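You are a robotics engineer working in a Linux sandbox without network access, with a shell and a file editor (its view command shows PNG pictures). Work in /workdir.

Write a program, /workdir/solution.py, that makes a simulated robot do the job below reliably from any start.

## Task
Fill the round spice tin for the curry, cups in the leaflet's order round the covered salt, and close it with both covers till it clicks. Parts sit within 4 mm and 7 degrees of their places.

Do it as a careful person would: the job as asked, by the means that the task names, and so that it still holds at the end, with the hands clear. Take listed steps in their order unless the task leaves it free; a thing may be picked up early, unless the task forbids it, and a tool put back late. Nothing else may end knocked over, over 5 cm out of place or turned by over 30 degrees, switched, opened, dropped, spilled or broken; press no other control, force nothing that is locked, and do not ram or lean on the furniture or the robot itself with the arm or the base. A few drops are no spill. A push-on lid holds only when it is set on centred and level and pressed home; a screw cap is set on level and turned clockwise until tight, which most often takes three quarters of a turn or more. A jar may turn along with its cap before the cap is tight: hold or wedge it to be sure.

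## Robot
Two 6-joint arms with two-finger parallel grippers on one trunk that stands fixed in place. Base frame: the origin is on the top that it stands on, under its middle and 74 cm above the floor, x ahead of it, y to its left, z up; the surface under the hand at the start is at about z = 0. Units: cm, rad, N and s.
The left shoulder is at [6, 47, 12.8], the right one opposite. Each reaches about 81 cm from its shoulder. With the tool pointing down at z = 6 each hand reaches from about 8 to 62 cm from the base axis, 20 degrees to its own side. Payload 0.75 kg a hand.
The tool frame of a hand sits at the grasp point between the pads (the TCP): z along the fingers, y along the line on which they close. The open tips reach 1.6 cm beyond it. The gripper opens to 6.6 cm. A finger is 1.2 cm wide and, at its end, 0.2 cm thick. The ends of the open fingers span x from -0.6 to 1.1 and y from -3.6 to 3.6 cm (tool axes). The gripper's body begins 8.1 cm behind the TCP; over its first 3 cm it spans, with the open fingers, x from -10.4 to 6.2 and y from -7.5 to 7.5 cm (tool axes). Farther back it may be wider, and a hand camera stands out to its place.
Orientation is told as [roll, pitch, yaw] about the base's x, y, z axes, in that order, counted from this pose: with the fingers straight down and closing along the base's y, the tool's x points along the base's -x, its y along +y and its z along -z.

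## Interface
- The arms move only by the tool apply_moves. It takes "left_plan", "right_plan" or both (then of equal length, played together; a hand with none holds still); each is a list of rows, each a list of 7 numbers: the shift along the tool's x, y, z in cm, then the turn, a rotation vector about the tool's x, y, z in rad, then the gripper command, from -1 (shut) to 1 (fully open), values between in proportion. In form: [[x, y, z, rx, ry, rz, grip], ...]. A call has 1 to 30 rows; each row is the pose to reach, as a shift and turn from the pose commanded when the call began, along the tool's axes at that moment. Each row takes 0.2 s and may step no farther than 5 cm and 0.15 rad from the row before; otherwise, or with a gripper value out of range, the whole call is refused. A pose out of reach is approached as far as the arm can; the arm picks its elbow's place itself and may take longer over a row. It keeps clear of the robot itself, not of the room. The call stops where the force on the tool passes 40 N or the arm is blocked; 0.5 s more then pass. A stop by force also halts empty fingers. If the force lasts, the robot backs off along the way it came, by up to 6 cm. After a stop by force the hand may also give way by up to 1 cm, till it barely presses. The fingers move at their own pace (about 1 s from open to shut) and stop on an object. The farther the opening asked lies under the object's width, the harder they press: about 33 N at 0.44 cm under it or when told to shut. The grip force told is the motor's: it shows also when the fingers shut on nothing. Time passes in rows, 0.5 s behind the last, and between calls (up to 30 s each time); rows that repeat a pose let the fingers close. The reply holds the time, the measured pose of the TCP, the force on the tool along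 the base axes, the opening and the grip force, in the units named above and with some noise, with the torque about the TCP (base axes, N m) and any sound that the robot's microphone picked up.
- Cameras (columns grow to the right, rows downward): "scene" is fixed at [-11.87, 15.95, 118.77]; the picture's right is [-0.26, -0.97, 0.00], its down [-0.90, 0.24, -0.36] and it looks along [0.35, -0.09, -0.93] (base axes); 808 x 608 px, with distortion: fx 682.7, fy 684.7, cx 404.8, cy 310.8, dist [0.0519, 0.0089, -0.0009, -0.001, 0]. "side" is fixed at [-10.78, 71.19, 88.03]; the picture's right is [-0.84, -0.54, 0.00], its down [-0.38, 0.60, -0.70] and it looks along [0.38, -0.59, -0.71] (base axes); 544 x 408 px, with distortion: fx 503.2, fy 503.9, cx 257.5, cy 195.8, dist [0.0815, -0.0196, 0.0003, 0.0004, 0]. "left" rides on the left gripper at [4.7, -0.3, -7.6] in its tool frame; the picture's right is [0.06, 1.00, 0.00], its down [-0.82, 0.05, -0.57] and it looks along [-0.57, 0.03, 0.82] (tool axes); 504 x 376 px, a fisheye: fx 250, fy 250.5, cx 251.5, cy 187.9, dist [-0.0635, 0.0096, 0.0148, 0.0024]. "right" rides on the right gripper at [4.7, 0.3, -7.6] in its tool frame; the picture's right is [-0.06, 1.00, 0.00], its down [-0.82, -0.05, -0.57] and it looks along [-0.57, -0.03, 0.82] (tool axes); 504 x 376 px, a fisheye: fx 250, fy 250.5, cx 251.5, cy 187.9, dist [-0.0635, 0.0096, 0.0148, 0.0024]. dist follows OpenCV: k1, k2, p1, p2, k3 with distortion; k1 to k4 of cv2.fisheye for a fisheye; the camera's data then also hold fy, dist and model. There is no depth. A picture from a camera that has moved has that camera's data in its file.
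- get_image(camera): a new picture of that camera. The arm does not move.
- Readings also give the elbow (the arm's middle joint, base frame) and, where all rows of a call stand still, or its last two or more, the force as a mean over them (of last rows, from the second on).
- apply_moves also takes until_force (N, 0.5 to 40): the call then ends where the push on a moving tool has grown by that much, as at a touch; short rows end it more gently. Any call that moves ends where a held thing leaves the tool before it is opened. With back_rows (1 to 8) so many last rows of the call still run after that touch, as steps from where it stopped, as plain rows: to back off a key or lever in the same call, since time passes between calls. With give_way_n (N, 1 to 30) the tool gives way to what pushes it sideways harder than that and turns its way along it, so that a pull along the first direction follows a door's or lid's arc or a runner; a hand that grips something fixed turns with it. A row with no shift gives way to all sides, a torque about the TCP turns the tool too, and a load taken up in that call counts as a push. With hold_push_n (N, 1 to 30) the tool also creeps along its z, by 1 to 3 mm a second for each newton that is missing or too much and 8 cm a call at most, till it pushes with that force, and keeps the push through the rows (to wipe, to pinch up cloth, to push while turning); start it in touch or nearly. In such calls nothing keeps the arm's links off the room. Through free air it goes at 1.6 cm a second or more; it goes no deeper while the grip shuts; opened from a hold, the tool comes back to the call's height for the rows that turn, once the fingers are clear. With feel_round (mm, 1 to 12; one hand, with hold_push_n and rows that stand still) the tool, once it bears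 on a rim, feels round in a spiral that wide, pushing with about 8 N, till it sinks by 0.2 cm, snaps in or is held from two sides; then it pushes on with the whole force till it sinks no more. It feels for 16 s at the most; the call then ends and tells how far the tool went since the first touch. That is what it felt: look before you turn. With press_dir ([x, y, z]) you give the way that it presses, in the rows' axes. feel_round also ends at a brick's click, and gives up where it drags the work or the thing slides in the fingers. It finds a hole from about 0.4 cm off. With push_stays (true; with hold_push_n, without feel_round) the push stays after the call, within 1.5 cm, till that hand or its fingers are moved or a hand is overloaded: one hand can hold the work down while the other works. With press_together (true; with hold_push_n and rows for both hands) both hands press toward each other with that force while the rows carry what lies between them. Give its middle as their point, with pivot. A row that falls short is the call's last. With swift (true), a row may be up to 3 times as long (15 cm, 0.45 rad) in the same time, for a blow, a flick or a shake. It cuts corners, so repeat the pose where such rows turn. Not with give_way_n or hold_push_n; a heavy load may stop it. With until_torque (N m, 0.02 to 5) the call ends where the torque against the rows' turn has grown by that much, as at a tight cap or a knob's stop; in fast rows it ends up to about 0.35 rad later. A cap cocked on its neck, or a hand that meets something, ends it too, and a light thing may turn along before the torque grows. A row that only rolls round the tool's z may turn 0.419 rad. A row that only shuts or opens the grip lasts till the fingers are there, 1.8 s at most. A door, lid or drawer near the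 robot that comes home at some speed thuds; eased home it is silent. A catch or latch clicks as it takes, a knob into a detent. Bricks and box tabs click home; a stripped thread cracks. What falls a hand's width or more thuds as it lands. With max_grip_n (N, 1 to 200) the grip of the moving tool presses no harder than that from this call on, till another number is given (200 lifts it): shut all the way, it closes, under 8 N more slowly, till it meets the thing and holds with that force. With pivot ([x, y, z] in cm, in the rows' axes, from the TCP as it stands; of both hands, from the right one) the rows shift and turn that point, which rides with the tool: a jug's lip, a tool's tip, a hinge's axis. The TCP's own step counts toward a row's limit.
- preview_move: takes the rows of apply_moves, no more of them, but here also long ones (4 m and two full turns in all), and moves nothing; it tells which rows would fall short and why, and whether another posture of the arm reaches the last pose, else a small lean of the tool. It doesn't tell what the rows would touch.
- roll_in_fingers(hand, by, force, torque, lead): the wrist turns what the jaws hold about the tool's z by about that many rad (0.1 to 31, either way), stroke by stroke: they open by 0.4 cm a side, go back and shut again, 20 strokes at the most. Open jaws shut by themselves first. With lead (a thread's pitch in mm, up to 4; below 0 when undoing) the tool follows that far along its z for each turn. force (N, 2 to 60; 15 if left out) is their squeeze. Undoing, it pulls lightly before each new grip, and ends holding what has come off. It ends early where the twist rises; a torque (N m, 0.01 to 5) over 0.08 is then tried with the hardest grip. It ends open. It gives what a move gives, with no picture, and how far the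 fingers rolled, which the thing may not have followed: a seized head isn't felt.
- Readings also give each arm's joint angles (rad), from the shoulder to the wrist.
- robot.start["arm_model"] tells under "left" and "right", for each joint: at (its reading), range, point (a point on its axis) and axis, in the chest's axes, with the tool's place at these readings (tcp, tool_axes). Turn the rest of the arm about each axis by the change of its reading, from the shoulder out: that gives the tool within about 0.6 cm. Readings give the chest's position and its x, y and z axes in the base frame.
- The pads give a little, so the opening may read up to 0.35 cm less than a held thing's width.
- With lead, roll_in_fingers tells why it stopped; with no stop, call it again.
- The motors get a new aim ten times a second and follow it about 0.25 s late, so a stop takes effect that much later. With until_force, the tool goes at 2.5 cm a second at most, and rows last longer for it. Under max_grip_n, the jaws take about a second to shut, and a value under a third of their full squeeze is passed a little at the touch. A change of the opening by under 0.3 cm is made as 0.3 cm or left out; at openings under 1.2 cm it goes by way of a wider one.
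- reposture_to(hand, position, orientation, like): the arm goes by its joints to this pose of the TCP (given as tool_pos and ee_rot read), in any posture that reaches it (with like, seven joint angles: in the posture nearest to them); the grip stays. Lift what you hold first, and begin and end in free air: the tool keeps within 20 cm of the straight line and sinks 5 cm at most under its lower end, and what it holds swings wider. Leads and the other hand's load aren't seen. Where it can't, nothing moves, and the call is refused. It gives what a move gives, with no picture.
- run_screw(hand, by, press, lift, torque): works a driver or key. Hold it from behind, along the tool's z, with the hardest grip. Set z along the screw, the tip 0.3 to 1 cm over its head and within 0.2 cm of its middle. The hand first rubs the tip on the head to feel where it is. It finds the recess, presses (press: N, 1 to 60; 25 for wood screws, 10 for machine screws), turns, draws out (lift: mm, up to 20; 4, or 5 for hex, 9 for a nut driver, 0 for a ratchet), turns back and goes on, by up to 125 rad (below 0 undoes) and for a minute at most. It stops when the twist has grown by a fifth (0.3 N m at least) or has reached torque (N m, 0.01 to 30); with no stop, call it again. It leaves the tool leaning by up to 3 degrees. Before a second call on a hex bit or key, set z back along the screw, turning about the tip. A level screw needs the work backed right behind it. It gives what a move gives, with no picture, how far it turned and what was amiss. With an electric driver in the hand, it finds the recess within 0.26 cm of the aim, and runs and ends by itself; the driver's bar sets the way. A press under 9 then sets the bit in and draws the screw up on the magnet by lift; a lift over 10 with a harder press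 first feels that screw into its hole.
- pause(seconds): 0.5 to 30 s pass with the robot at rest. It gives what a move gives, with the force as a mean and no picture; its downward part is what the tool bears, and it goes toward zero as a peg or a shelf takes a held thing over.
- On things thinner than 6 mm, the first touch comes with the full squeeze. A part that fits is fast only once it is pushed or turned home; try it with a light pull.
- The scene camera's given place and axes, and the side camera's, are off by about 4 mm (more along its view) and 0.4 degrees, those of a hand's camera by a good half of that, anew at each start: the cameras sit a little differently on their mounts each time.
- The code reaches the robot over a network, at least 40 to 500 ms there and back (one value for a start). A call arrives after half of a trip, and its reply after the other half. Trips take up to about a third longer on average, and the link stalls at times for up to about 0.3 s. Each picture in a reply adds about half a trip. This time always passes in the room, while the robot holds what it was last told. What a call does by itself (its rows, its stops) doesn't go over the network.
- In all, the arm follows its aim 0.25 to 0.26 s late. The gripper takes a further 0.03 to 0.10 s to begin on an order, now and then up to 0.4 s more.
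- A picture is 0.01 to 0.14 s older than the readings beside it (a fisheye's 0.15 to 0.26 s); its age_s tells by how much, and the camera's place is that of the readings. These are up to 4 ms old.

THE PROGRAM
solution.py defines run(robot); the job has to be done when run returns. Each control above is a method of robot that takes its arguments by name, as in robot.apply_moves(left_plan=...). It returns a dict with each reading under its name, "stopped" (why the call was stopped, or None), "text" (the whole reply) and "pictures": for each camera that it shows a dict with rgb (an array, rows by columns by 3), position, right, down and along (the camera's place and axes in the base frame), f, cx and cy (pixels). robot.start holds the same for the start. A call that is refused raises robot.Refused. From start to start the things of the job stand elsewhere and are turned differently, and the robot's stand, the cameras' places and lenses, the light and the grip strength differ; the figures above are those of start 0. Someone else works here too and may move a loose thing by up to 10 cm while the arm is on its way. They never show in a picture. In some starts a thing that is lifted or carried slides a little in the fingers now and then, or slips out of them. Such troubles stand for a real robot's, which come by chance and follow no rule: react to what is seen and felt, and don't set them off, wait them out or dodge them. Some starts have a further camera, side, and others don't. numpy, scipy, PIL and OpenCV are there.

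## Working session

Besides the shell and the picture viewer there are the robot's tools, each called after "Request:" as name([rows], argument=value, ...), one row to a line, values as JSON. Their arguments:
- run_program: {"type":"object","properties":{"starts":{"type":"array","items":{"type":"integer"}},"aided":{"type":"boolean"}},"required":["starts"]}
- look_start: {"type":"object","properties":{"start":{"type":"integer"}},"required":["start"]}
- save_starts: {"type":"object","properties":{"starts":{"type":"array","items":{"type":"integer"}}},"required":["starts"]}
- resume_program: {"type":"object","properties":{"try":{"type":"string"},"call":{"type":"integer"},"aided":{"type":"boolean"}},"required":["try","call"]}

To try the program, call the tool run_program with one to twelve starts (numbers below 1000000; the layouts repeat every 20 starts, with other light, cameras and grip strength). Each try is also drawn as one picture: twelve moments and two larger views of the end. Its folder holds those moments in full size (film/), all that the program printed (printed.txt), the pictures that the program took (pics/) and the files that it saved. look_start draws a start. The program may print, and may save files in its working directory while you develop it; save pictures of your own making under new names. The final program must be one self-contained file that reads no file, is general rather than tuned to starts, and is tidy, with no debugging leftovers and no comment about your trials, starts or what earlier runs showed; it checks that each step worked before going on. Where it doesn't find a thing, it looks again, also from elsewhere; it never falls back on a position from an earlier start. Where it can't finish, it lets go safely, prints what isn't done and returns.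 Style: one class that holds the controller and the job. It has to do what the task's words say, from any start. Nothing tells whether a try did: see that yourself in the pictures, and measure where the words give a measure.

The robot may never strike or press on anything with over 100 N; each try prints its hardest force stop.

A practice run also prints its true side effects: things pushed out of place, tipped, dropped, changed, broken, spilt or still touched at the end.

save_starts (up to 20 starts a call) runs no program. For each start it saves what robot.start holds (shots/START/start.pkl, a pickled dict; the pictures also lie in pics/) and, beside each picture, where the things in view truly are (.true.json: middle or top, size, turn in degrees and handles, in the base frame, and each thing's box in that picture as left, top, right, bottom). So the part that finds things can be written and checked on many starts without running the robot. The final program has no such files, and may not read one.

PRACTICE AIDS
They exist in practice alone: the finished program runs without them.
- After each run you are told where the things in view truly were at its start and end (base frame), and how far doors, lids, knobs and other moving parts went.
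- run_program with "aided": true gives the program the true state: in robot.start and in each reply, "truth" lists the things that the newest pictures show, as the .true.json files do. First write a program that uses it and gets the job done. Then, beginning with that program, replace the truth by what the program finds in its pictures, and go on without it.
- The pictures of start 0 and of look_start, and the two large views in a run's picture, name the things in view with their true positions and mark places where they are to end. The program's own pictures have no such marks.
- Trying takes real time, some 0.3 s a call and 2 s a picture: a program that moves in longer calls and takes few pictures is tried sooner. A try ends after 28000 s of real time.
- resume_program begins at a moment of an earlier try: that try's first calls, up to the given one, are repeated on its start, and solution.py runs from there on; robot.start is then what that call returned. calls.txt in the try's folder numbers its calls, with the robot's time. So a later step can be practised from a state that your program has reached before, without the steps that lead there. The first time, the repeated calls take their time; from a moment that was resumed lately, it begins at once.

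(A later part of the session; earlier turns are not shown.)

```bash
cd /workdir; cat src/2_model.py
```

```text
class SpiceTinJob:
    """The controller and the job."""

    def __init__(self, robot):
        self.robot = robot
        self.reading = robot.start
        self.fixed_cameras = [name for name in robot.start["pictures"] if name not in HANDS]
        self.state, self.covariance = np.zeros(0), np.zeros((0, 0))
        self.arms = {hand: self.make_arm(hand) for hand in HANDS}
        self.camera_slots = {name: self.add_state([0.5] * 3 + [0.006] * 3) for name in self.fixed_cameras}
        self.things = {name: Record(name=name, shape=shape, slot=self.add_state([1.0, 1.0]), z=0.0, where=None)
                       for name, shape in SHAPES.items()}
        self.leaflet = None
        self.seat_votes = 0
        self.seats = {}
        self.clicks = 0

    # ---- Arms and their errors

    def add_state(self, spreads):
        """Add unknowns to the filter and return their indices."""
        first = len(self.state)
        self.state = np.r_[self.state, np.zeros(len(spreads))]
        self.covariance = np.pad(self.covariance, (0, len(spreads)))
        slot = np.arange(first, len(self.state))
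        self.covariance[slot, slot] = np.square(spreads)
        return slot

    def make_arm(self, hand):
        start = self.robot.start
        model, chest, picture = start["arm_model"][hand], np.array(start["chest position"]), start["pictures"][hand]
        place, axes = self.read_pose(hand)
        points = np.array(model["point"])[JOINTS] + chest
        arm = Record(
            hand=hand, zero=np.array(model["at"])[JOINTS], limits=np.array(model["range"])[JOINTS], points=points,
            directions=np.array(model["axis"])[JOINTS], shoulder=points[1], tcp=np.array(model["tcp"]) + chest,
            tool=Rotation.from_matrix(np.array(model["tool_axes"]).T).as_matrix(),
            lens=axes.T @ (picture["position"] - place), lens_axes=axes.T @ self.picture_axes(picture),
            lens_error=np.zeros(3), command=(place, axes), grip=1.0, bias=np.zeros(6), play=np.zeros(6),
            last_seen=None, held=None,
            joint_slot=self.add_state(np.radians([1.3, 1.1, 1.1, 3.0, 2.2, 1.2])),
            base_slot=self.add_state([0.25] * 3), lens_slot=self.add_state([0.08] * 3 + [0.003] * 3),
            local_slot=self.add_state([0.1] * 3 + [0.004] * 3))
        # The joints' errors largely cancel at the fingertips.
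        block = np.ix_(arm.joint_slot, arm.joint_slot)
        moves = self.forward(arm, arm.zero)[2][:3]
        self.covariance[block] = np.linalg.inv(np.linalg.inv(self.covariance[block]) + moves.T @ moves / 0.7 ** 2)
        return arm

    def read_pose(self, hand):
        axes = Rotation.from_euler("xyz", self.reading[hand + "_ee_rot"]).as_matrix() @ POINTING_DOWN
        return np.array(self.reading[hand + "_tool_pos"]), axes

    def read_joints(self, arm):
        return np.array(self.reading[arm.hand + "_joint angles"])[JOINTS]

    def opening(self, arm):
        return self.reading[arm.hand + "_opening"]

    @staticmethod
    def forward(arm, joints):
        """Place, axes and Jacobian of the tool, and the points of the joints."""
        axes, shift, points, directions = np.eye(3), np.zeros(3), [], []
        for point, direction, angle in zip(arm.points, arm.directions, joints - arm.zero):
            points.append(axes @ point + shift)
            directions.append(axes @ direction)
            axes = axes @ turn(direction * angle)
            shift = points[-1] - axes @ point
        place, points, directions = axes @ arm.tcp + shift, np.array(points), np.array(directions)
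        return place, axes @ arm.tool, np.vstack([np.cross(directions, place - points).T, directions.T]), points

    def inverse(self, arm, place, axes, joints):
        """Joint angles near `joints` that give this pose, or None."""
        weights = np.array([1, 1, 1, 20, 20, 20])
        for _ in range(40):
            at, at_axes, jacobian, _ = self.forward(arm, joints)
            error = np.r_[place - at, turn_vector(axes @ at_axes.T)] * weights
            if np.abs(error).max() < 2e-3:
                return joints
            jacobian = jacobian * weights[:, None]
            step = np.linalg.solve(jacobian.T @ jacobian + 0.01 * np.eye(6), jacobian.T @ error)
            joints = joints + step * min(1, 0.3 / np.abs(step).max())
        return None

    def corrected(self, arm, place, axes, joints, state):
        """The true pose that belongs to a read one."""
        read = self.forward(arm, joints)
        true = self.forward(arm, joints + state[arm.joint_slot])
        local = state[arm.local_slot]
        return (place + true[0] - read[0] + state[arm.base_slot] + local[:3],
                turn(local[3:]) @ true[1] @ read[1].T @ axes)

    def tool_pose(self, arm):
        return self.corrected(arm, *self.read_pose(arm.hand), self.read_joints(arm), self.state)

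    def joints_for(self, arm, place, axes, near):
        """Joint readings at which the tool truly has this pose, or None."""
        error, local = self.state[arm.joint_slot], self.state[arm.local_slot]
        joints = self.inverse(arm, place - self.state[arm.base_slot] - local[:3], turn(-local[3:]) @ axes,
                              near + error)
        return None if joints is None else joints - error

    # ---- Pictures

    @staticmethod
    def picture_axes(picture):
        return Rotation.from_matrix(np.array([picture["right"], picture["down"], picture["along"]]).T).as_matrix()

    def take(self, camera):
        return self.make_view(camera, self.robot.get_image(camera=camera)["pictures"][camera])

    def make_view(self, camera, picture):
        """A picture with its camera, and with the features that the finders use."""
        rgb = picture["rgb"].astype(np.float32)
        soft = cv2.GaussianBlur(rgb, (0, 0), 0.7)
        blue = (soft[..., 2] - soft[..., 0]) / (soft[..., 2] + soft[..., 0] + 20)
        table = np.median(soft[blue >= min(0.14, np.percentile(blue, 98))], axis=0)
        view = Record(
            camera=camera, arm=self.arms.get(camera), fisheye=picture["model"] == "fisheye", dist=picture["dist"],
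            focal=np.array([picture["f"], picture["fy"]]), centre=np.array([picture["cx"], picture["cy"]]),
            read=(np.array(picture["position"]), self.picture_axes(picture)), table=table,
            red=rgb[..., 0].copy(), white=rgb.min(2), bright=rgb.max(2), colour=np.log((soft + 8) / (table + 8)),
            blue=np.clip(blue / max((table[2] - table[0]) / (table[2] + table[0] + 20), 0.1), 0, 1))
        if view.arm:
            view.joints = self.read_joints(view.arm)
            self.loosen(view.arm, view.joints)
        view.place, view.axes = self.camera_pose(view, self.state)
        self.mask_robot(view)
        return view

    def loosen(self, arm, joints):
        """Forget an arm's local error as far as it has moved since its last picture."""
        if arm.last_seen is not None:
            keep = 0.97 * np.exp(-np.linalg.norm(joints - arm.last_seen))
            slot = arm.local_slot
            self.state[slot] *= keep
            self.covariance[slot] *= keep
            self.covariance[:, slot] *= keep
            self.covariance[slot, slot] += (1 - keep ** 2) * np.square([0.1] * 3 + [0.004] * 3)
        arm.last_seen = joints

    def camera_pose(self, view, state):
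        place, axes = view.read
        arm = view.arm
        if arm is None:
            error = state[self.camera_slots[view.camera]]
            return place + error[:3], turn(error[3:]) @ axes
        axes = axes @ arm.lens_axes.T
        place, axes = self.corrected(arm, place - axes @ arm.lens, axes, view.joints, state)
        error = state[arm.lens_slot]
        return place + axes @ (arm.lens + arm.lens_error + error[:3]), axes @ turn(error[3:]) @ arm.lens_axes

    def camera_jacobian(self, view, state):
        """How the camera shifts and turns with each unknown."""
        arm = view.arm
        slots = np.r_[arm.joint_slot, arm.base_slot, arm.lens_slot, arm.local_slot] if arm \
            else self.camera_slots[view.camera]
        place, axes = self.camera_pose(view, state)
        jacobian = np.zeros((6, len(state)))
        for index in slots:
            nudged = state.copy()
            nudged[index] += 1e-4
            moved, turned = self.camera_pose(view, nudged)
            jacobian[:, index] = np.r_[moved - place, turn_vector(turned @ axes.T)] / 1e-4
        return jacobian

    def tool_to_camera(self, arm, points):
        """Points of the tool frame in the axes of that hand's camera."""
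        error = self.state[arm.lens_slot]
        return (points - arm.lens - arm.lens_error - error[:3]) @ turn(error[3:]) @ arm.lens_axes

    @staticmethod
    def mask(view, pixels):
        hull = cv2.convexHull(np.round(pixels).astype(np.int32))
        cv2.fillConvexPoly(view.clear, hull, 0)
        cv2.polylines(view.clear, [hull], True, 0, 5)

    def mask_robot(self, view):
        """Mark the pixels that are inside the picture and not covered by the robot."""
        height, width = view.red.shape
        view.clear = np.pad(np.ones((height - 10, width - 10), np.uint8), 5)
        if view.arm:
            rows, columns = np.indices((height, width))
            view.clear[np.hypot(columns - view.centre[0], rows - view.centre[1]) > 1.02 * view.focal[0]] = 0
            for side in (-1, 1):
                outer = finger_points(self.opening(view.arm), side)
                inner = np.c_[outer[:, 0], np.full(len(outer), TIP[1] + side * self.opening(view.arm) / 2), outer[:, 2]]
                self.mask(view, to_pixels(view, self.tool_to_camera(view.arm, np.vstack([outer, inner]))))
            return
        cube = box([-1, 1], [-1, 1], [-1, 1])
        for arm in self.arms.values():
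            place, axes = self.tool_pose(arm)
            joints = self.forward(arm, self.read_joints(arm))[3]
            self.mask(view, project(view, place + hand_points(self.opening(arm)) @ axes.T))
            for first, second in ((1, 2), (2, 4)):
                self.mask(view, project(view, np.vstack([joints[first] + 3 * cube, joints[second] + 3 * cube])))

    def calibrate_lens(self, view):
        """Find where a hand's camera sits on its mount, from the outline of the open fingers."""
        arm, half = view.arm, self.opening(view.arm) / 2
        back, across = np.linspace(0.3, 3.6, 12), np.linspace(0.05, 0.6, 8)
        lines = []
        for side in (-1, 1):
            inside = np.array([0.3, side * half, 0.6])
            lines += [(np.c_[-0.143 - 0.304 * back, TIP[1] + side * (half + 0.07 * back), TIP[2] - back], inside),
                      (box(across, [TIP[1] + side * half], [TIP[2]]), inside),
                      (np.c_[0.8 + 0.2 * back, TIP[1] + side * (half + 0.377 + 0.43 * back), TIP[2] - back], inside)]
        points = np.vstack([line for line, _ in lines])

        def pixels_of(tool_points, error):
            return to_pixels(view, (tool_points - arm.lens - error) @ arm.lens_axes)

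        def misses(error):
            return np.r_[((pixels_of(points, error) - edges) * normals).sum(1) * found, 1.2 * error]

        error = np.zeros(3)
        for reach in (18, 12, 6, 3, 2):
            normals = np.vstack([outward_normals(pixels_of(line, error), pixels_of(inside, error), closed=False)
                                 for line, inside in lines])
            edges, found = find_edges(view, pixels_of(points, error), normals, reach, "finger")
            error = least_squares(misses, error, loss="cauchy", f_scale=max(0.4, reach / 4)).x
        if np.mean(found & (np.abs(misses(error)[:-3]) < 1)) < 0.75:
            return False
        arm.lens_error = error
        view.place, view.axes = self.camera_pose(view, self.state)
        self.mask_robot(view)
        return True

    # ---- Measuring the parts

    def place_of(self, thing, state=None):
        """The middle of a part's underside."""
        return np.r_[(self.state if state is None else state)[thing.slot], thing.z]

    def put_in_map(self, thing, place, where, spread):
        self.state[thing.slot], thing.z, thing.where = place[:2], place[2], where
        self.covariance[thing.slot] = 0
        self.covariance[:, thing.slot] = 0
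        self.covariance[thing.slot, thing.slot] = spread ** 2

    def standing(self):
        return [thing for thing in self.things.values() if thing.where in ("table", "tin")]

    def in_sight(self, view, points, owner=None):
        """Which points show in the picture, hidden neither by the robot nor by another part."""
        seen, heights = sample(view.clear, project(view, points), cv2.INTER_NEAREST) > 0, points[..., 2:]
        for other in self.standing():
            top, radius = other.z + other.shape.body, other.shape.radius
            if other is owner or top < heights.max() + 0.1:
                continue
            start = points[..., :2] - self.state[other.slot]
            ray = (view.place - points)[..., :2] * (top - heights) / (view.place[2] - heights)
            share = np.clip(-(start * ray).sum(-1) / ((ray * ray).sum(-1) + 1e-9), 0, 1)
            crosses = np.linalg.norm(start + ray * share[..., None], axis=-1) < radius + 0.1
            if other.name == TIN:
                crosses &= np.linalg.norm([start, start + ray], axis=-1).max(0) > radius - 0.5
            seen &= ~crosses
        return seen

    def fit_map(self, view, things):
        """Fit the filter's unknowns to the rings of these parts in one picture.

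        Returns the state, its covariance and, for each part in view, the share of its ring that fits.
        """
        size = len(self.state)
        prior = np.zeros((size + len(things),) * 2)
        prior[:size, :size] = np.linalg.inv(self.covariance)
        prior[size:, size:] = np.eye(len(things)) / 0.3 ** 2
        change, covariance, reaches, shares = np.zeros(len(prior)), self.covariance, {}, {}
        camera = self.camera_jacobian(view, self.state)
        for _ in range(7):
            state = self.state + change[:size]
            view.place, view.axes = self.camera_pose(view, state)
            rows, misses, weights, scales = [], [], [], []
            for index, thing in enumerate(things):
                count = 120 if thing.shape.radius > 5 else 48
                points = self.place_of(thing, state) + circle(*thing.shape.ring, count)
                pixels, seen = project(view, points), self.in_sight(view, points, thing)
                shares.pop(thing.name, None)
                if seen.sum() < count / 5 or np.ptp(pixels, axis=0).min() < 16:
                    continue
                normals = outward_normals(pixels, pixels.mean(0))[seen]
                points, pixels = points[seen], pixels[seen]
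                slope = np.stack([((project(view, points + 0.01 * axis) - pixels) * normals).sum(1) / 0.01
                                  for axis in np.eye(3)], 1)
                row = np.zeros((len(points), len(prior)))
                row[:, :size] = -np.c_[slope, np.cross(points - view.place, slope)] @ camera
                row[:, thing.slot] = slope[:, :2]
                spread = np.sqrt(((row[:, :size] @ covariance) * row[:, :size]).sum(1).max())
                reach = min(max(3 * spread + 1.5, 0.55 * reaches.get(thing.name, 0), 2), 26)
                if reach > 0.8 * np.ptp(pixels, axis=0).max():
                    continue
                reaches[thing.name] = reach
                edges, found = find_edges(view, pixels, normals, reach, thing.shape.edge, thing.where == "table")
                row[:, size + index] = 1
                miss = ((edges - pixels) * normals).sum(1) - change[size + index]
                noise = 0.4 + 0.025 * np.linalg.norm(slope, axis=1).mean()
                shares[thing.name] = np.mean(found & (np.abs(miss) < 0.4 + 1.3 * noise))
                rows.append(row[found])
                misses.append(miss[found] + row[found] @ change)
                weights.append(np.full(found.sum(), 16 / count / noise ** 2))
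                scales.append(np.full(found.sum(), max(0.6, reach / 4)))
            if not rows:
                break
            rows, misses, weights, scales = (np.concatenate(part) for part in (rows, misses, weights, scales))
            for attempt in range(5):
                trust = weights / (1 + ((misses - rows @ change) / scales / (1 if attempt else 3)) ** 2)
                information = prior + rows.T @ (rows * trust[:, None])
                change = np.linalg.solve(information, rows.T @ (misses * trust))
            covariance = np.linalg.inv(information)[:size, :size]
        return self.state + change[:size], (covariance + covariance.T) / 2, shares

    def measure(self, view):
        """Update the filter from a picture. Returns the names seen in their places and those missed there."""
        things, missed = self.standing(), set()
        for thing in things:
            self.covariance[thing.slot, thing.slot] += 0.01 ** 2
        while True:
            state, covariance, shares = self.fit_map(view, things)
            poor = {name for name, share in shares.items() if share < 0.45}
            if not poor:
                break
            worst = min(shares.values())
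            missed |= {name for name in poor if shares[name] < worst + 0.15}
            things = [thing for thing in things if thing.name not in missed]
        self.state, self.covariance = state, covariance
        view.place, view.axes = self.camera_pose(view, state)
        return set(shares), missed

    def measure_held(self, view):
        """Follow how the held part sits in the fingers. Returns whether its ring shows there."""
        arm = view.arm
        held, shape = arm.held, arm.held.thing.shape
        ring = held.offset + circle(*shape.ring, 160) @ held.axes.T - TIP

        def pixels_of(change):
            return to_pixels(view, self.tool_to_camera(arm, TIP + change[:3] + ring @ turn(change[3:6]).T))

        def misses(change):
            return (((pixels_of(change) - edges) * normals).sum(1) + change[6])[found]

        def errors(change):
            return np.r_[misses(change) / np.sqrt(1 + np.abs(misses(change)) / reach * 4) / 5, change / spreads]

        for reaches, freedom in (((4, 3), 1), ((24, 16, 10, 6, 4, 3), 6)):
            change, spreads = np.zeros(7), np.r_[freedom * np.array([0.08, 0.04, 0.08, 0.012, 0.012, 0.012]), 0.7]
            for reach in reaches:
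                pixels = pixels_of(change)
                normals = outward_normals(pixels, pixels.mean(0))
                shown = sample(view.clear, pixels, cv2.INTER_NEAREST) > 0
                edges, found = find_edges(view, pixels, normals, reach, "rim")
                found &= shown
                change = least_squares(errors, change).x
            held.share = np.sum(np.abs(misses(change)) < 1.8) / max(shown.sum(), 1)
            if held.share > 0.7:
                held.offset = TIP + change[:3] + turn(change[3:6]) @ (held.offset - TIP)
                held.axes = turn(change[3:6]) @ held.axes
                held.slid = freedom > 1
                return True
        return False

    def find_discs(self, view, shape):
        """Places on the table where a round thing of this shape shows against the blue top."""
        cell = 0.2 if shape.radius < 5 else 0.4
        xs, ys = np.arange(-22, 84, cell), np.arange(-84, 84, cell)
        pixels = project(view, box(xs, ys, [shape.ring[1]])).reshape(len(xs), len(ys), 2)
        clear = sample(view.clear, pixels, cv2.INTER_NEAREST).astype(np.float32)
        table = np.clip(sample(view.blue, pixels) * 2.5 - 0.5, 0, 1) * clear
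        span = int((shape.radius + 2) / cell)
        distance = cell * np.hypot(*np.mgrid[-span:span + 1, -span:span + 1]) - shape.radius
        gap = 0.25 if shape.radius < 5 else 0.5

        def table_share(low, high):
            kernel = ((distance > low) & (distance < high)).astype(np.float32)
            kernel /= kernel.sum()
            shown = cv2.filter2D(clear, -1, kernel)
            return cv2.filter2D(table, -1, kernel) / np.maximum(shown, 0.01), shown

        (outside, shown), (edge, _) = table_share(gap, 3 * gap), table_share(-3 * gap, -gap / 2)
        inside, shown_inside = table_share(-shape.radius, -gap)
        score = (outside - edge - inside) * (np.minimum(shown, shown_inside) > 0.6)
        peaks = np.argwhere((score > 0.6) & (score == cv2.dilate(score, np.ones((span, span), np.uint8))))
        return [(float(score[i, j]), np.array([xs[i], ys[j], 0.0])) for i, j in peaks]

    @staticmethod
    def colours_on(view, centre, radii, count=24):
        """Colours that show on some level circles round a point."""
        pixels = project(view, centre + np.vstack([circle(radius, 0, count) for radius in radii]))
        return sample(view.colour, pixels)[sample(view.clear, pixels, cv2.INTER_NEAREST) > 0]

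    def identify(self, view, place, name):
        """Whether the round thing at this place has the colours of that part."""
        shape = SHAPES[name]
        body = self.colours_on(view, place + 0.85 * shape.body * UP, np.array([0.45, 0.55, 0.65]) * shape.radius)
        if len(body) < 30:
            return False
        body = np.median(body, axis=0)
        if shape is CUP:
            middle = self.colours_on(view, place + 2.9 * UP, np.arange(0.3, 1.9, 0.3)).mean(1)
            knob = name in (SALT, "split gram") and np.percentile(middle, 3) < np.median(middle) - 0.45
            nearest = min(CUP_COLOURS, key=lambda spice: colour_distance(body, CUP_COLOURS[spice]))
            return nearest == name and colour_distance(body, CUP_COLOURS[name]) < 0.4 and not knob
        if colour_distance(body - body.mean(), STEEL_HUE) > 0.2 or body.mean() < -0.45:
            return False
        if name == TIN:
            floor = [self.colours_on(view, place + 5.6 * UP, [radius], 48).mean(1) for radius in range(3, 8)]
            return np.percentile(np.abs(np.diff(np.concatenate(floor))), 70) > 0.062
        knob = self.colours_on(view, place + (shape.height - 0.4) * UP, [0.1 * shape.width, 0.25 * shape.width])
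        if len(knob) < 24:
            return False
        knob = np.median(knob, axis=0) - body
        if name == FLAT_COVER:
            return knob[0] - knob[2] > 0.45
        return knob.mean() < (-0.7 if name == DOME else -0.3)

    def discover(self, view, names):
        """Look for these parts anywhere on the table in one picture. Maps and returns those that are found."""
        discs, found = {}, set()
        for name in names:
            thing, shape = self.things[name], SHAPES[name]
            others = [other for other in self.standing() if other.where == "table"
                      and (other.name not in names or other.name in found)]
            if shape.ring not in discs:
                discs[shape.ring] = sorted(self.find_discs(view, shape), key=lambda disc: -disc[0])
            for _, place in discs[shape.ring]:
                if any(np.linalg.norm(place - self.place_of(other)) < max(shape.radius, other.shape.radius)
                       for other in others) or not self.identify(view, place, name):
                    continue
                before = self.state.copy(), self.covariance.copy(), thing.where, thing.z
                self.put_in_map(thing, place, "table", 0.8)
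                state, covariance, shares = self.fit_map(view, [thing])
                if shares.get(name, 0) > 0.55:
                    self.state, self.covariance = state, covariance
                    found.add(name)
                    break
                self.state, self.covariance, thing.where, thing.z = before
            view.place, view.axes = self.camera_pose(view, self.state)
        return found

    def read_leaflet(self, view):
        """Find the leaflet and read the spices clockwise from its top. Returns whether that worked."""
        names = list(DISC_COLOURS)
        distances = np.stack([colour_distance(view.colour, DISC_COLOURS[name]) for name in names], -1)
        likeness = np.exp(-(distances / 0.4) ** 2) * view.clear[..., None]
        slope = np.array([np.sin(LEAFLET.lean), 0, np.cos(LEAFLET.lean)])
        face = np.array([slope, [0, -1, 0], [0, 0, 0]])
        discs = np.vstack([np.zeros(3), circle(LEAFLET.pitch, 0, 6)]) + [LEAFLET.centre[1], -LEAFLET.centre[0], 0]
        spots = (discs[:, None] + circle(0.85 * LEAFLET.disc, 0, 8)) @ face

        def match(poses):
            cos, sin = np.cos(poses[:, 2, None, None]), np.sin(poses[:, 2, None, None])
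            points = np.stack(np.broadcast_arrays(poses[:, 0, None, None] + cos * spots[..., 0] - sin * spots[..., 1],
                                                  poses[:, 1, None, None] + sin * spots[..., 0] + cos * spots[..., 1],
                                                  spots[..., 2]), -1)
            pixels = project(view, points).reshape(len(poses), -1, 2)
            return np.stack([sample(likeness[..., k].copy(), pixels).reshape(len(poses), 7, -1).mean(2)
                             for k in range(len(names))], -1)

        def best_of(poses):
            return poses[match(poses).max(1).sum(1).argmax()]

        pose = best_of(np.array([best_of(box(np.arange(35, 85, 1.5), np.arange(-40, 40, 1.5), [yaw]))
                                 for yaw in np.arange(-0.6, 0.61, 0.15)]))
        for step in (0.6, 0.25):
            pose = best_of(pose + step * box(range(-3, 4), range(-3, 4), 0.08 * np.arange(-3, 4)))
        table = match(pose[None])[0]
        slots, spices = linear_sum_assignment(-table)
        if names[spices[0]] != SALT or table[slots, spices].min() < 0.3:
            return False
        self.leaflet = Record(place=np.r_[pose[:2], 0], yaw=pose[2], order=[names[k] for k in spices[1:]])
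        return True

    def seat_pattern(self, view):
        """How well the rims of the six outer seats show for each half degree that the tin may be turned."""
        steps = np.linspace(-10, 10, 201)
        points = self.place_of(self.things[TIN]) + box(steps, steps, [SEAT_HEIGHT]).reshape(201, 201, 3)
        shown = self.in_sight(view, points)
        shade = np.log(np.maximum(sample(view.white, project(view, points), cv2.INTER_CUBIC), 0) + 20)
        sharp = cv2.GaussianBlur(shade, (0, 0), 0.65)
        along_x, along_y = np.gradient(sharp)
        edges = (along_x + 1j * along_y) ** 2 / (along_x ** 2 + along_y ** 2 + 0.02 ** 2)
        ridges = np.clip((sharp - cv2.GaussianBlur(shade, (0, 0), 1.5)) / 0.04, -1, 1)
        features = np.float32(np.dstack([edges.real, edges.imag, ridges, shown]) * shown[..., None])
        rays, centres = circle(1, 0, 48), circle(SEAT_PITCH, 0, 720)[:, None]

        def on_rims(radius):
            return sample(features, 100 + 10 * (centres + radius * rays)[..., 1::-1])

        band, crest = np.mean([on_rims(radius) for radius in np.arange(2.55, 3.4, 0.1)], 0), on_rims(SEAT_RADIUS)
        radial = (rays[:, 0] + 1j * rays[:, 1]) ** 2
        score = band[..., 0] * radial.real + band[..., 1] * radial.imag + crest[..., 2]
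        counts = band[..., 3].reshape(6, 120, -1).sum((0, 2))
        return score.reshape(6, 120, -1).sum((0, 2)) / (counts + 30) * (counts.mean() / 288) ** 2
```

```bash
cd /workdir; cat src/3_motion.py
```

```text
    # ---- Room to move

    def clearance(self, points, ignored=None, walk_in=True):
        """Least gap between each set of points and all that stands about. A set begins with a fingertip."""
        heights = points[..., 2]

        def off(centre):
            return np.linalg.norm(points[..., :2] - centre[:2], axis=-1)

        gaps = [np.where(heights < 0.3, heights, 99), corner_gap(off(np.zeros(2)) - 5.8, heights - 9), off(np.zeros(2)) - 3]
        for arm in self.arms.values():
            gaps += [corner_gap(off(arm.shoulder) - 11, heights - 2), corner_gap(off(arm.shoulder) - 6.5, heights - 18)]
        for thing in self.standing():
            if thing is ignored:
                continue
            shape, away, above = thing.shape, off(self.place_of(thing)), heights - thing.z
            gap = corner_gap(away - shape.radius, above - shape.body)
            if thing.name == TIN and walk_in:
                within = np.minimum(corner_gap(TIN_BORE - away, above - shape.body),
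                                    corner_gap(LEDGE_RADIUS - away, above - LEDGE_TOP))
                gap = np.where(away[..., :1] < shape.radius, within, gap)
            elif shape.height > shape.body:
                gap = np.minimum(gap, corner_gap(away - shape.width / 2, above - shape.height))
            gaps.append(gap)
        if self.leaflet:
            local = (points - self.leaflet.place) @ turn(self.leaflet.yaw * UP)
            in_front = local[..., 2] * np.sin(LEAFLET.lean) - local[..., 0] * np.cos(LEAFLET.lean)
            gaps.append(np.max([in_front, np.abs(local[..., 1]) - LEAFLET.half_width, heights - LEAFLET.height,
                                local[..., 0] - LEAFLET.depth], axis=0) - 1)
        return np.min(gaps, axis=(0, -1))

    def load_points(self, arm):
        """Points on the hand and on what it holds, in the tool frame."""
        if not arm.held:
            return hand_points(FULLY_OPEN)
        held, shape = arm.held, arm.held.thing.shape
        return np.vstack([hand_points(shape.width), held.offset + circle(shape.radius, 0, 36) @ held.axes.T])

    def posture(self, arm, pose, near=None):
        """Joint readings for a pose that is comfortably within reach, or None."""
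        wrist = pose[0] - WRIST * pose[1][:, 2] - arm.shoulder
        if np.linalg.norm(wrist) > REACH + 0.5:
            return None
        if near is None:
            first = bearing(arm.tcp - arm.shoulder)
            roll = wrap(heading_of(pose[1]) - bearing(wrist)) - wrap(heading_of(arm.tool) - first)
            near = arm.zero.copy()
            near[0] += np.sign(arm.directions[0, 2]) * wrap(bearing(wrist) - first)
            near[5] += np.sign(arm.directions[5, 2]) * roll
        joints = self.joints_for(arm, *pose, near)
        if joints is None or np.any(joints < arm.limits[:, 0] + 0.06) or np.any(joints > arm.limits[:, 1] - 0.06):
            return None
        return joints if joints[2] > 0.35 and joints[4] > 0.3 else None

    @staticmethod
    def sweep(arm, start, goal, pull, rise):
        """Poses from start to goal that swing round the shoulder, drawn in and raised on the way."""
        def polar(pose):
            ray, heading = pose[0] - arm.shoulder, heading_of(pose[1])
            azimuth = bearing(ray)
            roll = wrap(heading - bearing(ray - WRIST * pose[1][:, 2]))
            return np.r_[np.hypot(*ray[:2]), azimuth, pose[0][2], azimuth + roll + wrap(heading - azimuth - roll),
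                         turn_vector(turn(-heading * UP) @ pose[1] @ POINTING_DOWN)]

        def pose_at(share):
            radius, azimuth, height, heading, *tilt = first + share * (last - first)
            bulge = np.sqrt(max(np.sin(np.pi * share), 0))
            place = arm.shoulder * [1, 1, 0] + (radius - pull * bulge) * level(azimuth) + (height + rise * bulge) * UP
            return place, turn(heading * UP) @ turn(tilt) @ POINTING_DOWN

        first, last = polar(start), polar(goal)
        shares = (1 - np.cos(np.linspace(0, np.pi, 25))) / 2
        poses = [pose_at(share) for share in shares]
        lengths = np.cumsum([0] + [distance(*pair) + 1e-6 for pair in zip(poses, poses[1:])])
        pace = 2.6 if arm.held else 3.3
        return [pose_at(share) for share in np.interp(eased(lengths[-1], pace) * lengths[-1], lengths, shares)]

    # ---- Moving

    def send(self, arm, rows, **options):
        self.reading = self.robot.apply_moves(**{arm.hand + "_plan": np.array(rows).tolist()}, **options)
        self.clicks += any(sound in str(self.reading.get("heard")) for sound in ("snap", "click"))

    def follow(self, arm, poses, rest=2, free=True, fine=False):
        """Lead the tool through these poses, a row each.

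        Each joint is aimed past its goal by its friction, except in a fine correction.
        After a move in free air, what the joints fell short by is added to later aims.
        """
        joints, aims = self.inverse(arm, *self.read_pose(arm.hand), self.read_joints(arm)), [arm.command]
        for pose in poses:
            wanted = self.joints_for(arm, *pose, joints)
            if wanted is None:
                raise Trouble(f"the {arm.hand} hand can't reach that far")
            if not fine:
                lag = FRICTION_LAG + LAG_BY_REACH * np.linalg.norm((pose[0] - arm.shoulder)[:2])
                arm.play = np.clip(arm.play + 6 * (wanted - joints), -lag, lag)
            joints = wanted
            last, aim = aims[-1], self.forward(arm, wanted + arm.bias + arm.play)[:2]
            count = int(distance(last, aim) / 3.7) + 1
            aims += [blend(last, aim, (k + 1) / count) for k in range(count)]
        aims = aims[1:] + [aims[-1]] * rest
        for first in range(0, len(aims), 30):
            self.aim(arm, aims[first:first + 30])
        if free:
            lag = wanted + arm.bias - self.inverse(arm, *self.read_pose(arm.hand), self.read_joints(arm))
            arm.bias = np.clip(lag, -0.04, 0.04)

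    def aim(self, arm, aims):
        """Command these poses in one call, and check that it ran as asked."""
        place, axes = arm.command
        self.send(arm, [np.r_[(at - place) @ axes, turn_vector(axes.T @ at_axes), arm.grip] for at, at_axes in aims])
        arm.command = aims[-1]
        if self.reading["stopped"] or "commanded pose is now" in self.reading["text"]:
            arm.command, arm.play, arm.bias = self.read_pose(arm.hand), np.zeros(6), np.zeros(6)
            raise Trouble(f"the {arm.hand} arm was stopped: {self.reading['stopped'] or 'out of reach'}")

    def glide(self, arm, goal, pace=1.5, **options):
        """Move straight to a pose."""
        start = self.tool_pose(arm)
        self.follow(arm, [blend(start, goal, share) for share in eased(distance(start, goal), pace)], **options)

    def bear_down(self, arm, pose, force):
        """Stay at a pose and push straight down: each joint is aimed off by what it gives under that force."""
        joints = self.joints_for(arm, *pose, self.read_joints(arm))
        give = COMPLIANCE * force * self.forward(arm, joints)[2][2]
        aim = self.forward(arm, joints + arm.bias + arm.play - give)[:2]
        self.aim(arm, [blend(arm.command, aim, share) for share in (0.25, 0.5, 0.75, 1, 1, 1)])

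    def centre(self, arm, goal, within):
        """Correct the tool's place till it is this near the goal across, and near enough in height."""
        for _ in range(8):
            place, axes = self.tool_pose(arm)
            miss = goal[0] - place
            if not -0.5 < miss[2] < 0.3 or distance((goal[0], axes), goal) > 0.6:
                self.glide(arm, goal)
            elif np.hypot(*miss[:2]) > within:
                self.follow(arm, [(place + miss * [1, 1, 0], axes)], fine=True)
            else:
                return

    def travel(self, arm, goal):
        """Go to a pose over the top of all that stands about."""
        start, points = self.tool_pose(arm), self.load_points(arm)

        def gaps(poses):
            return self.clearance(np.array([place + points @ axes.T for place, axes in poses]))

        needed = min(1.2, gaps([start, goal]).min() - 0.3)
        for pull, rise in ((0, 0), (0, 2), (3, 2), (6, 3), (10, 4), (-4, 3), (15, 8), (-8, 8)):
            poses, joints = self.sweep(arm, start, goal, pull, rise), self.read_joints(arm)
            if gaps(poses).min() < needed:
                continue
            for pose in poses[1:]:
                joints = self.posture(arm, pose, joints)
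                if joints is None:
                    break
            else:
                self.follow(arm, poses)
                return
        raise Trouble(f"the {arm.hand} arm has no free way")

    @staticmethod
    def grip_for(opening):
        return 2 * min(opening / FULLY_OPEN, 1) - 1

    def set_fingers(self, arm, opening, **options):
        arm.grip = self.grip_for(opening)
        self.send(arm, [[0] * 6 + [arm.grip]] * 3, **options)

    def rise(self, arm):
        """Lift the hand and its load to the height at which they pass over all parts."""
        place, axes = self.tool_pose(arm)
        top = max([CARRY_HEIGHT] + [thing.z + thing.shape.height + 1.8 for thing in self.standing()])
        lift = (top - (place + self.load_points(arm) @ axes.T)[:, 2].min()) * UP
        if lift[2] < 0.8:
            return
        for pull in (0, 0.5, 1, 2, 4):
            goal = place + lift - pull * level(bearing(place - arm.shoulder)), axes
            if self.posture(arm, goal, self.read_joints(arm)) is not None:
                break
        self.glide(arm, goal, pace=1.2)

    def park(self, arm):
        side = np.sign(arm.shoulder[1])
        goal = arm.shoulder * [1, 1, 0] + 24 * level(0.2 * side) + 22 * UP, tool_axes(-0.3 * side, 0)
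        if distance(self.tool_pose(arm), goal) > 4:
            self.travel(arm, goal)
```

```bash
cd /workdir; cat src/4_job.py
```

```text
    # ---- Finding things

    def look(self, camera):
        """Take a picture and bring the map, and the pose of a held part, up to date with it."""
        view = self.take(camera)
        for arm in self.arms.values():
            if not arm.held:
                continue
            held, shape = arm.held, arm.held.thing.shape
            if arm is view.arm:
                view.holds = self.measure_held(view)
            outline = np.vstack([circle(shape.radius, height, 48) for height in (0, shape.body)])
            place, axes = self.tool_pose(arm)
            self.mask(view, project(view, place + (held.offset + outline @ held.axes.T) @ axes.T))
        self.digest(view)
        return view

    def digest(self, view):
        view.seen, view.missed = self.measure(view)
        view.seen |= self.discover(view, [name for name, thing in self.things.items() if thing.where is None
                                          or thing.where == "table" and name in view.missed])
        view.missed -= view.seen
        if TIN in view.seen and view.arm and not self.seats:
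            self.seat_votes = self.seat_votes + self.seat_pattern(view)
        if not self.leaflet and not view.arm:
            self.read_leaflet(view)

    def search(self, done):
        """Look about until `done` holds: with the arms out of the way, then from many places."""
        if done():
            return
        for arm in self.arms.values():
            self.park(arm)
        for camera in self.fixed_cameras + list(HANDS):
            self.look(camera)
        for radius, swing in ((24, 0.8), (24, 1.6), (40, 0.9), (40, 0.2), (24, -0.6), (22, 2.1)):
            for arm in self.arms.values():
                if done():
                    return
                azimuth = -swing * np.sign(arm.shoulder[1])
                self.travel(arm, (arm.shoulder * [1, 1, 0] + radius * level(azimuth) + 24 * UP, tool_axes(azimuth, 0)))
                for camera in [arm.hand] + self.fixed_cameras:
                    self.look(camera)
                self.park(arm)

    def survey(self):
        """Find all parts, read the leaflet and see how the seats lie in the tin."""
        pictures = self.robot.start["pictures"]
        for hand in HANDS:
            self.calibrate_lens(self.make_view(hand, pictures[hand]))
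        for camera in self.fixed_cameras + list(HANDS):
            self.digest(self.make_view(camera, pictures[camera]))
        for arm in self.arms.values():
            self.park(arm)
        self.look("scene")
        self.search(lambda: self.leaflet and len(self.standing()) == len(self.things))
        tin = self.place_of(self.things[TIN])
        self.inspect(min(self.arms.values(), key=lambda arm: np.linalg.norm(tin - arm.shoulder)))
        angle = np.radians(self.seat_votes.argmax() / 2)
        angle -= np.pi / 3 * round(angle / (np.pi / 3))
        self.seats = {name: SEAT_PITCH * level(angle - k * np.pi / 3) for k, name in enumerate(self.leaflet.order)}

    def inspect(self, arm):
        """Look into the tin from two sides with this hand. Returns the names that were seen."""
        self.make_room(arm)
        tin, seen = self.place_of(self.things[TIN]), set()
        heading = bearing(tin - arm.shoulder)
        for swing in (0.5, -0.5):
            for back in (9, 12, 15, 18, 21):
                goal = tin - back * level(heading) + 16 * UP, tool_axes(heading + swing, 0.1)
                if self.posture(arm, goal) is not None:
                    break
            self.travel(arm, goal)
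            seen |= self.look(arm.hand).seen
        return seen

    def make_room(self, arm):
        for other in self.arms.values():
            if other is not arm:
                self.park(other)

    def target(self, thing):
        """Where a part belongs."""
        base = self.things[SALT if thing.name == SALT_COVER else TIN]
        return self.place_of(base) * [1, 1, 0] + self.seats.get(thing.name, 0) + RESTING_HEIGHT[thing.name] * UP

    # ---- Planning

    @staticmethod
    def grasp_pose(shape, place, heading, lean, shift):
        """The tool's pose when it holds a part that stands at this place."""
        axes = tool_axes(heading, lean)
        return place + (shape.grasp + 0.4 * abs(np.sin(lean))) * UP + shift * level(heading) - axes @ TIP, axes

    @staticmethod
    def hover_height(thing, place):
        """The height from which a part is let down on this place."""
        return max(CARRY_HEIGHT, ENTRY_HEIGHT[thing.name] + 3.5) if place[2] > 0 else CARRY_HEIGHT

    def best_heading(self, arm, thing, place, lean, shift, opening):
        """The cost and the heading of the best way to hold a part at this place."""
        azimuth = bearing(place - arm.shoulder)
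        rolls = np.radians(np.arange(-155, 156, 5))
        poses = [self.grasp_pose(thing.shape, place, azimuth + roll, lean, shift) for roll in rolls]
        places, axes = np.array([pose[0] for pose in poses]), np.array([pose[1] for pose in poses])
        wrists = places - WRIST * axes[..., 2] - arm.shoulder
        spare = REACH - np.linalg.norm(wrists + (self.hover_height(thing, place) - place[2]) * UP, axis=1)
        usable = np.flatnonzero(spare > 0)
        if not len(usable):
            return np.inf, None
        points = hand_points(opening)
        fingers, body = points[:, 2] > -6, points[:, 2] < -6
        body[0] = True
        points = places[usable, None] + points @ axes[usable].transpose(0, 2, 1)
        near, far = self.clearance(points[:, fingers], thing), self.clearance(points[:, body], thing)
        costs = (0.15 * np.abs(rolls[usable]) + 0.15 * np.maximum(0, 3 - spare[usable]) + 0.3 * np.maximum(0, 1 - near)
                 + 6 * np.maximum(0, 0.3 - near) + np.maximum(0, 1 - far))
        for index in np.argsort(costs):
            pose = poses[usable[index]]
            if min(near[index], far[index]) > -0.1 and self.posture(arm, pose) is not None:
                return costs[index], azimuth + rolls[usable[index]]
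        return np.inf, None

    def free_spots(self, thing, arms):
        """Places on the table with room for a part, those nearest to the arms first."""
        spots = box(np.arange(14, 56, 2.5), np.arange(-50, 51, 2.5), [0])
        room = self.clearance(spots[:, None] + UP, thing, walk_in=False) - thing.shape.radius
        reaches = np.array([np.linalg.norm((spots - arm.shoulder)[:, :2], axis=1) for arm in arms])
        costs = 0.1 * np.abs(reaches - 42).max(0) + np.maximum(0, 5 - room)
        return spots[[index for index in np.argsort(costs) if room[index] > 2]]

    def plan(self, thing):
        """The next carry for a part: to its place, or to a spot on the table from where that is easier."""
        known = {}

        def hold(arm, place, lean, shift, opening):
            key = (arm.hand, *place, lean, shift, opening)
            if key not in known:
                known[key] = self.best_heading(arm, thing, place, lean, shift, opening)
            return known[key]

        def best_way(start, goal):
            best, tight = Record(cost=np.inf), thing.name in self.seats and max(start[2], goal[2]) > 0
            for lean, shift, arm in product(LEANS, SHIFTS if tight else [0], self.arms.values()):
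                cost, headings = 1.5 * abs(lean) + 0.5 * abs(shift), []
                for place in (goal, start):
                    if cost < best.cost:
                        more, heading = hold(arm, place, lean, shift, self.gap_for(thing, place))
                        cost, headings = cost + more, headings + [heading]
                if cost < best.cost:
                    best = Record(cost=cost, arm=arm, lean=lean, shift=shift, first=headings[1], last=headings[0],
                                  spot=None)
            return best

        start, goal = self.place_of(thing), self.target(thing)
        way = best_way(start, goal)
        if way.cost > RELAY_COST + 0.5:
            for spot in self.free_spots(thing, self.arms.values())[:4]:
                there = best_way(start, spot)
                there.cost, there.spot = there.cost + best_way(spot, goal).cost + RELAY_COST, spot
                way = min(way, there, key=lambda way: way.cost)
        if way.cost == np.inf:
            raise Trouble(f"neither hand can bring the {thing.name} to its place")
        return way

    @staticmethod
    def gap_for(thing, place):
        """How wide the fingers open round a part at this place: between the cups there is little room."""
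        return min(thing.shape.width + (0.55 if thing.shape is CUP and place[2] > 0 else 1.6), FULLY_OPEN)

    # ---- Handling

    def pick(self, thing, way):
        """Take a part up, looking at it again and again on the way down."""
        arm, shape = way.arm, thing.shape
        planned = self.place_of(thing)

        def pose(above):
            return moved(self.grasp_pose(shape, self.place_of(thing), way.first, way.lean, way.shift), above * UP)

        def check():
            if thing.name not in self.look(arm.hand).seen:
                thing.where = None
            if thing.where is None or np.linalg.norm(self.place_of(thing) - planned) > 1.5:
                raise Trouble(f"the {thing.name} is not where it was")

        self.make_room(arm)
        arm.grip = self.grip_for(self.gap_for(thing, planned))
        self.travel(arm, pose(CARRY_HEIGHT - thing.z))
        check()
        above = shape.height - shape.grasp + 0.9
        self.glide(arm, pose(above))
        check()
        self.centre(arm, pose(above), 0.17)
        self.glide(arm, pose(0), pace=1)
        self.centre(arm, pose(0), 0.17)
        check()
        self.set_fingers(arm, 0, max_grip_n=GRIP_FORCE)
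        if abs(self.opening(arm) - shape.width) > 0.4:
            raise Trouble(f"the {thing.name} is not between the fingers")
        place, axes = self.tool_pose(arm)
        offset = (self.place_of(thing) - place) @ axes
        offset[1] = TIP[1] - shape.grasp * axes[2, 1]
        arm.held = Record(thing=thing, offset=offset, axes=axes.T, lean=way.lean, shift=way.shift, slid=False,
                          clicks=self.clicks)
        thing.where = "hand"
        self.rise(arm)
        self.check_hold(arm)

    def check_hold(self, arm):
        view = self.look(arm.hand)
        if abs(self.opening(arm) - arm.held.thing.shape.width) > 0.5:
            raise Trouble(f"the {arm.held.thing.name} has slipped")
        return view

    @staticmethod
    def holding_pose(arm, place, heading):
        """The tool's pose that has the held part level at this place."""
        axes = tool_axes(heading, arm.held.lean)
        axes = turn(np.cross(axes @ arm.held.axes[:, 2], UP)) @ axes
        return place - axes @ arm.held.offset, axes

    def held_place(self, arm):
        place, axes = self.tool_pose(arm)
        return place + axes @ arm.held.offset

    def let_go(self, arm, where):
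        thing, place = arm.held.thing, self.held_place(arm)
        place[2] = RESTING_HEIGHT[thing.name] if where == "tin" else 0
        self.set_fingers(arm, self.gap_for(thing, place))
        arm.held = None
        self.put_in_map(thing, place, where, 0.3)
        self.rise(arm)

    def set_down(self, arm, spot, heading):
        """Stand the held part on the table."""
        self.travel(arm, self.holding_pose(arm, spot + CARRY_HEIGHT * UP, heading))
        self.check_hold(arm)
        self.glide(arm, self.holding_pose(arm, spot + 1.2 * UP, heading))
        self.glide(arm, self.holding_pose(arm, spot - 0.1 * UP, heading), pace=0.5, free=False)
        self.let_go(arm, "table")
        self.look(arm.hand)

    def put(self, thing, way):
        """Bring the held part into its place. The arm is most exact in long, straight steps downward."""
        arm, entry, rest = way.arm, ENTRY_HEIGHT[thing.name], RESTING_HEIGHT[thing.name]
        aside = np.zeros(3)

        def pose(height):
            inward = -0.05 * self.seats.get(thing.name, 0) * (height > 4)
            return self.holding_pose(arm, self.target(thing) * [1, 1, 0] + height * UP + inward + aside, way.last)

        def miss():
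            return np.hypot(*(self.tool_pose(arm)[0] - pose(self.held_place(arm)[2])[0])[:2])

        self.travel(arm, pose(self.hover_height(thing, self.target(thing))))
        self.check_hold(arm)
        if thing.shape is CUP:
            self.glide(arm, pose(6.7))
            self.centre(arm, pose(6.7), 0.3)
        for attempt in range(8):
            for above in (3.5, 2.1, 0.7):
                if distance(self.tool_pose(arm), pose(entry + above)) > 0.8:
                    self.glide(arm, pose(entry + above))
                    self.check_hold(arm)
            if miss() > (0.14 if thing.name == SALT_COVER else 0.2) + 0.02 * attempt:
                continue
            self.glide(arm, pose(rest + 0.05), pace=0.5, free=False)
            self.bear_down(arm, pose(min(self.held_place(arm)[2], rest + 0.3) - 0.15), 2)
            self.check_hold(arm)
            if self.held_place(arm)[2] < SET_ON_BELOW[thing.name]:
                break
            aside = 0.06 * min(attempt, 4) * level(2.4 * attempt)
        else:
            raise Trouble(f"the {thing.name} does not go in")
        if thing.name in (SALT_COVER, DOME):
            self.press(arm)
        self.let_go(arm, "tin")
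        self.look(arm.hand)

    def press(self, arm):
        """Press the held cover straight down, ever harder, till it clicks."""
        (place, axes), force = self.tool_pose(arm), 3
        while self.clicks == arm.held.clicks and force < 42 and self.reading[arm.hand + "_mean force"][2] < 33:
            force += 4
            place[2] = self.tool_pose(arm)[0][2]
            self.bear_down(arm, (place, axes), force)
        self.bear_down(arm, self.tool_pose(arm), 0)
        if self.clicks == arm.held.clicks:
            raise Trouble(f"the {arm.held.thing.name} does not click")

    def recover(self):
        """After a step has failed: make sure that both hands are empty and up."""
        for arm in self.arms.values():
            if arm.held and abs(self.opening(arm) - arm.held.thing.shape.width) > 0.5:
                arm.held.thing.where, arm.held = None, None
            if not arm.held and arm.grip < -0.99:
                self.set_fingers(arm, self.opening(arm) + 0.6)
            self.rise(arm)
            if arm.held:
                thing = arm.held.thing
                for spot in self.free_spots(thing, [arm])[:30]:
                    cost, heading = self.best_heading(arm, thing, spot, arm.held.lean, arm.held.shift,
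                                                      self.gap_for(thing, spot))
                    if cost < 2:
                        self.set_down(arm, spot, heading)
                        break
            self.look(arm.hand)

    def install(self, thing):
        """Bring one part to its place, however often that has to be tried."""
        for _ in range(6):
            try:
                self.look("scene")
                self.search(lambda: thing.where)
                if not thing.where:
                    raise Trouble(f"the {thing.name} is nowhere to be seen")
                way = self.plan(thing)
                if thing.name in (FLAT_COVER, DOME) and way.spot is None:
                    self.inspect(way.arm)
                self.pick(thing, way)
                if way.spot is not None:
                    self.set_down(way.arm, way.spot, way.last)
                    continue
                self.put(thing, way)
                return
            except Trouble as trouble:
                self.note(trouble)
                self.recover()
        raise Trouble(f"the {thing.name} is not in its place")

    def note(self, trouble):
        print(trouble)

    def work(self):
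        self.survey()
        for name in (SALT, *self.leaflet.order, SALT_COVER, FLAT_COVER, DOME):
            self.install(self.things[name])
        for arm in self.arms.values():
            self.park(arm)


def run(robot):
    SpiceTinJob(robot).work()
```

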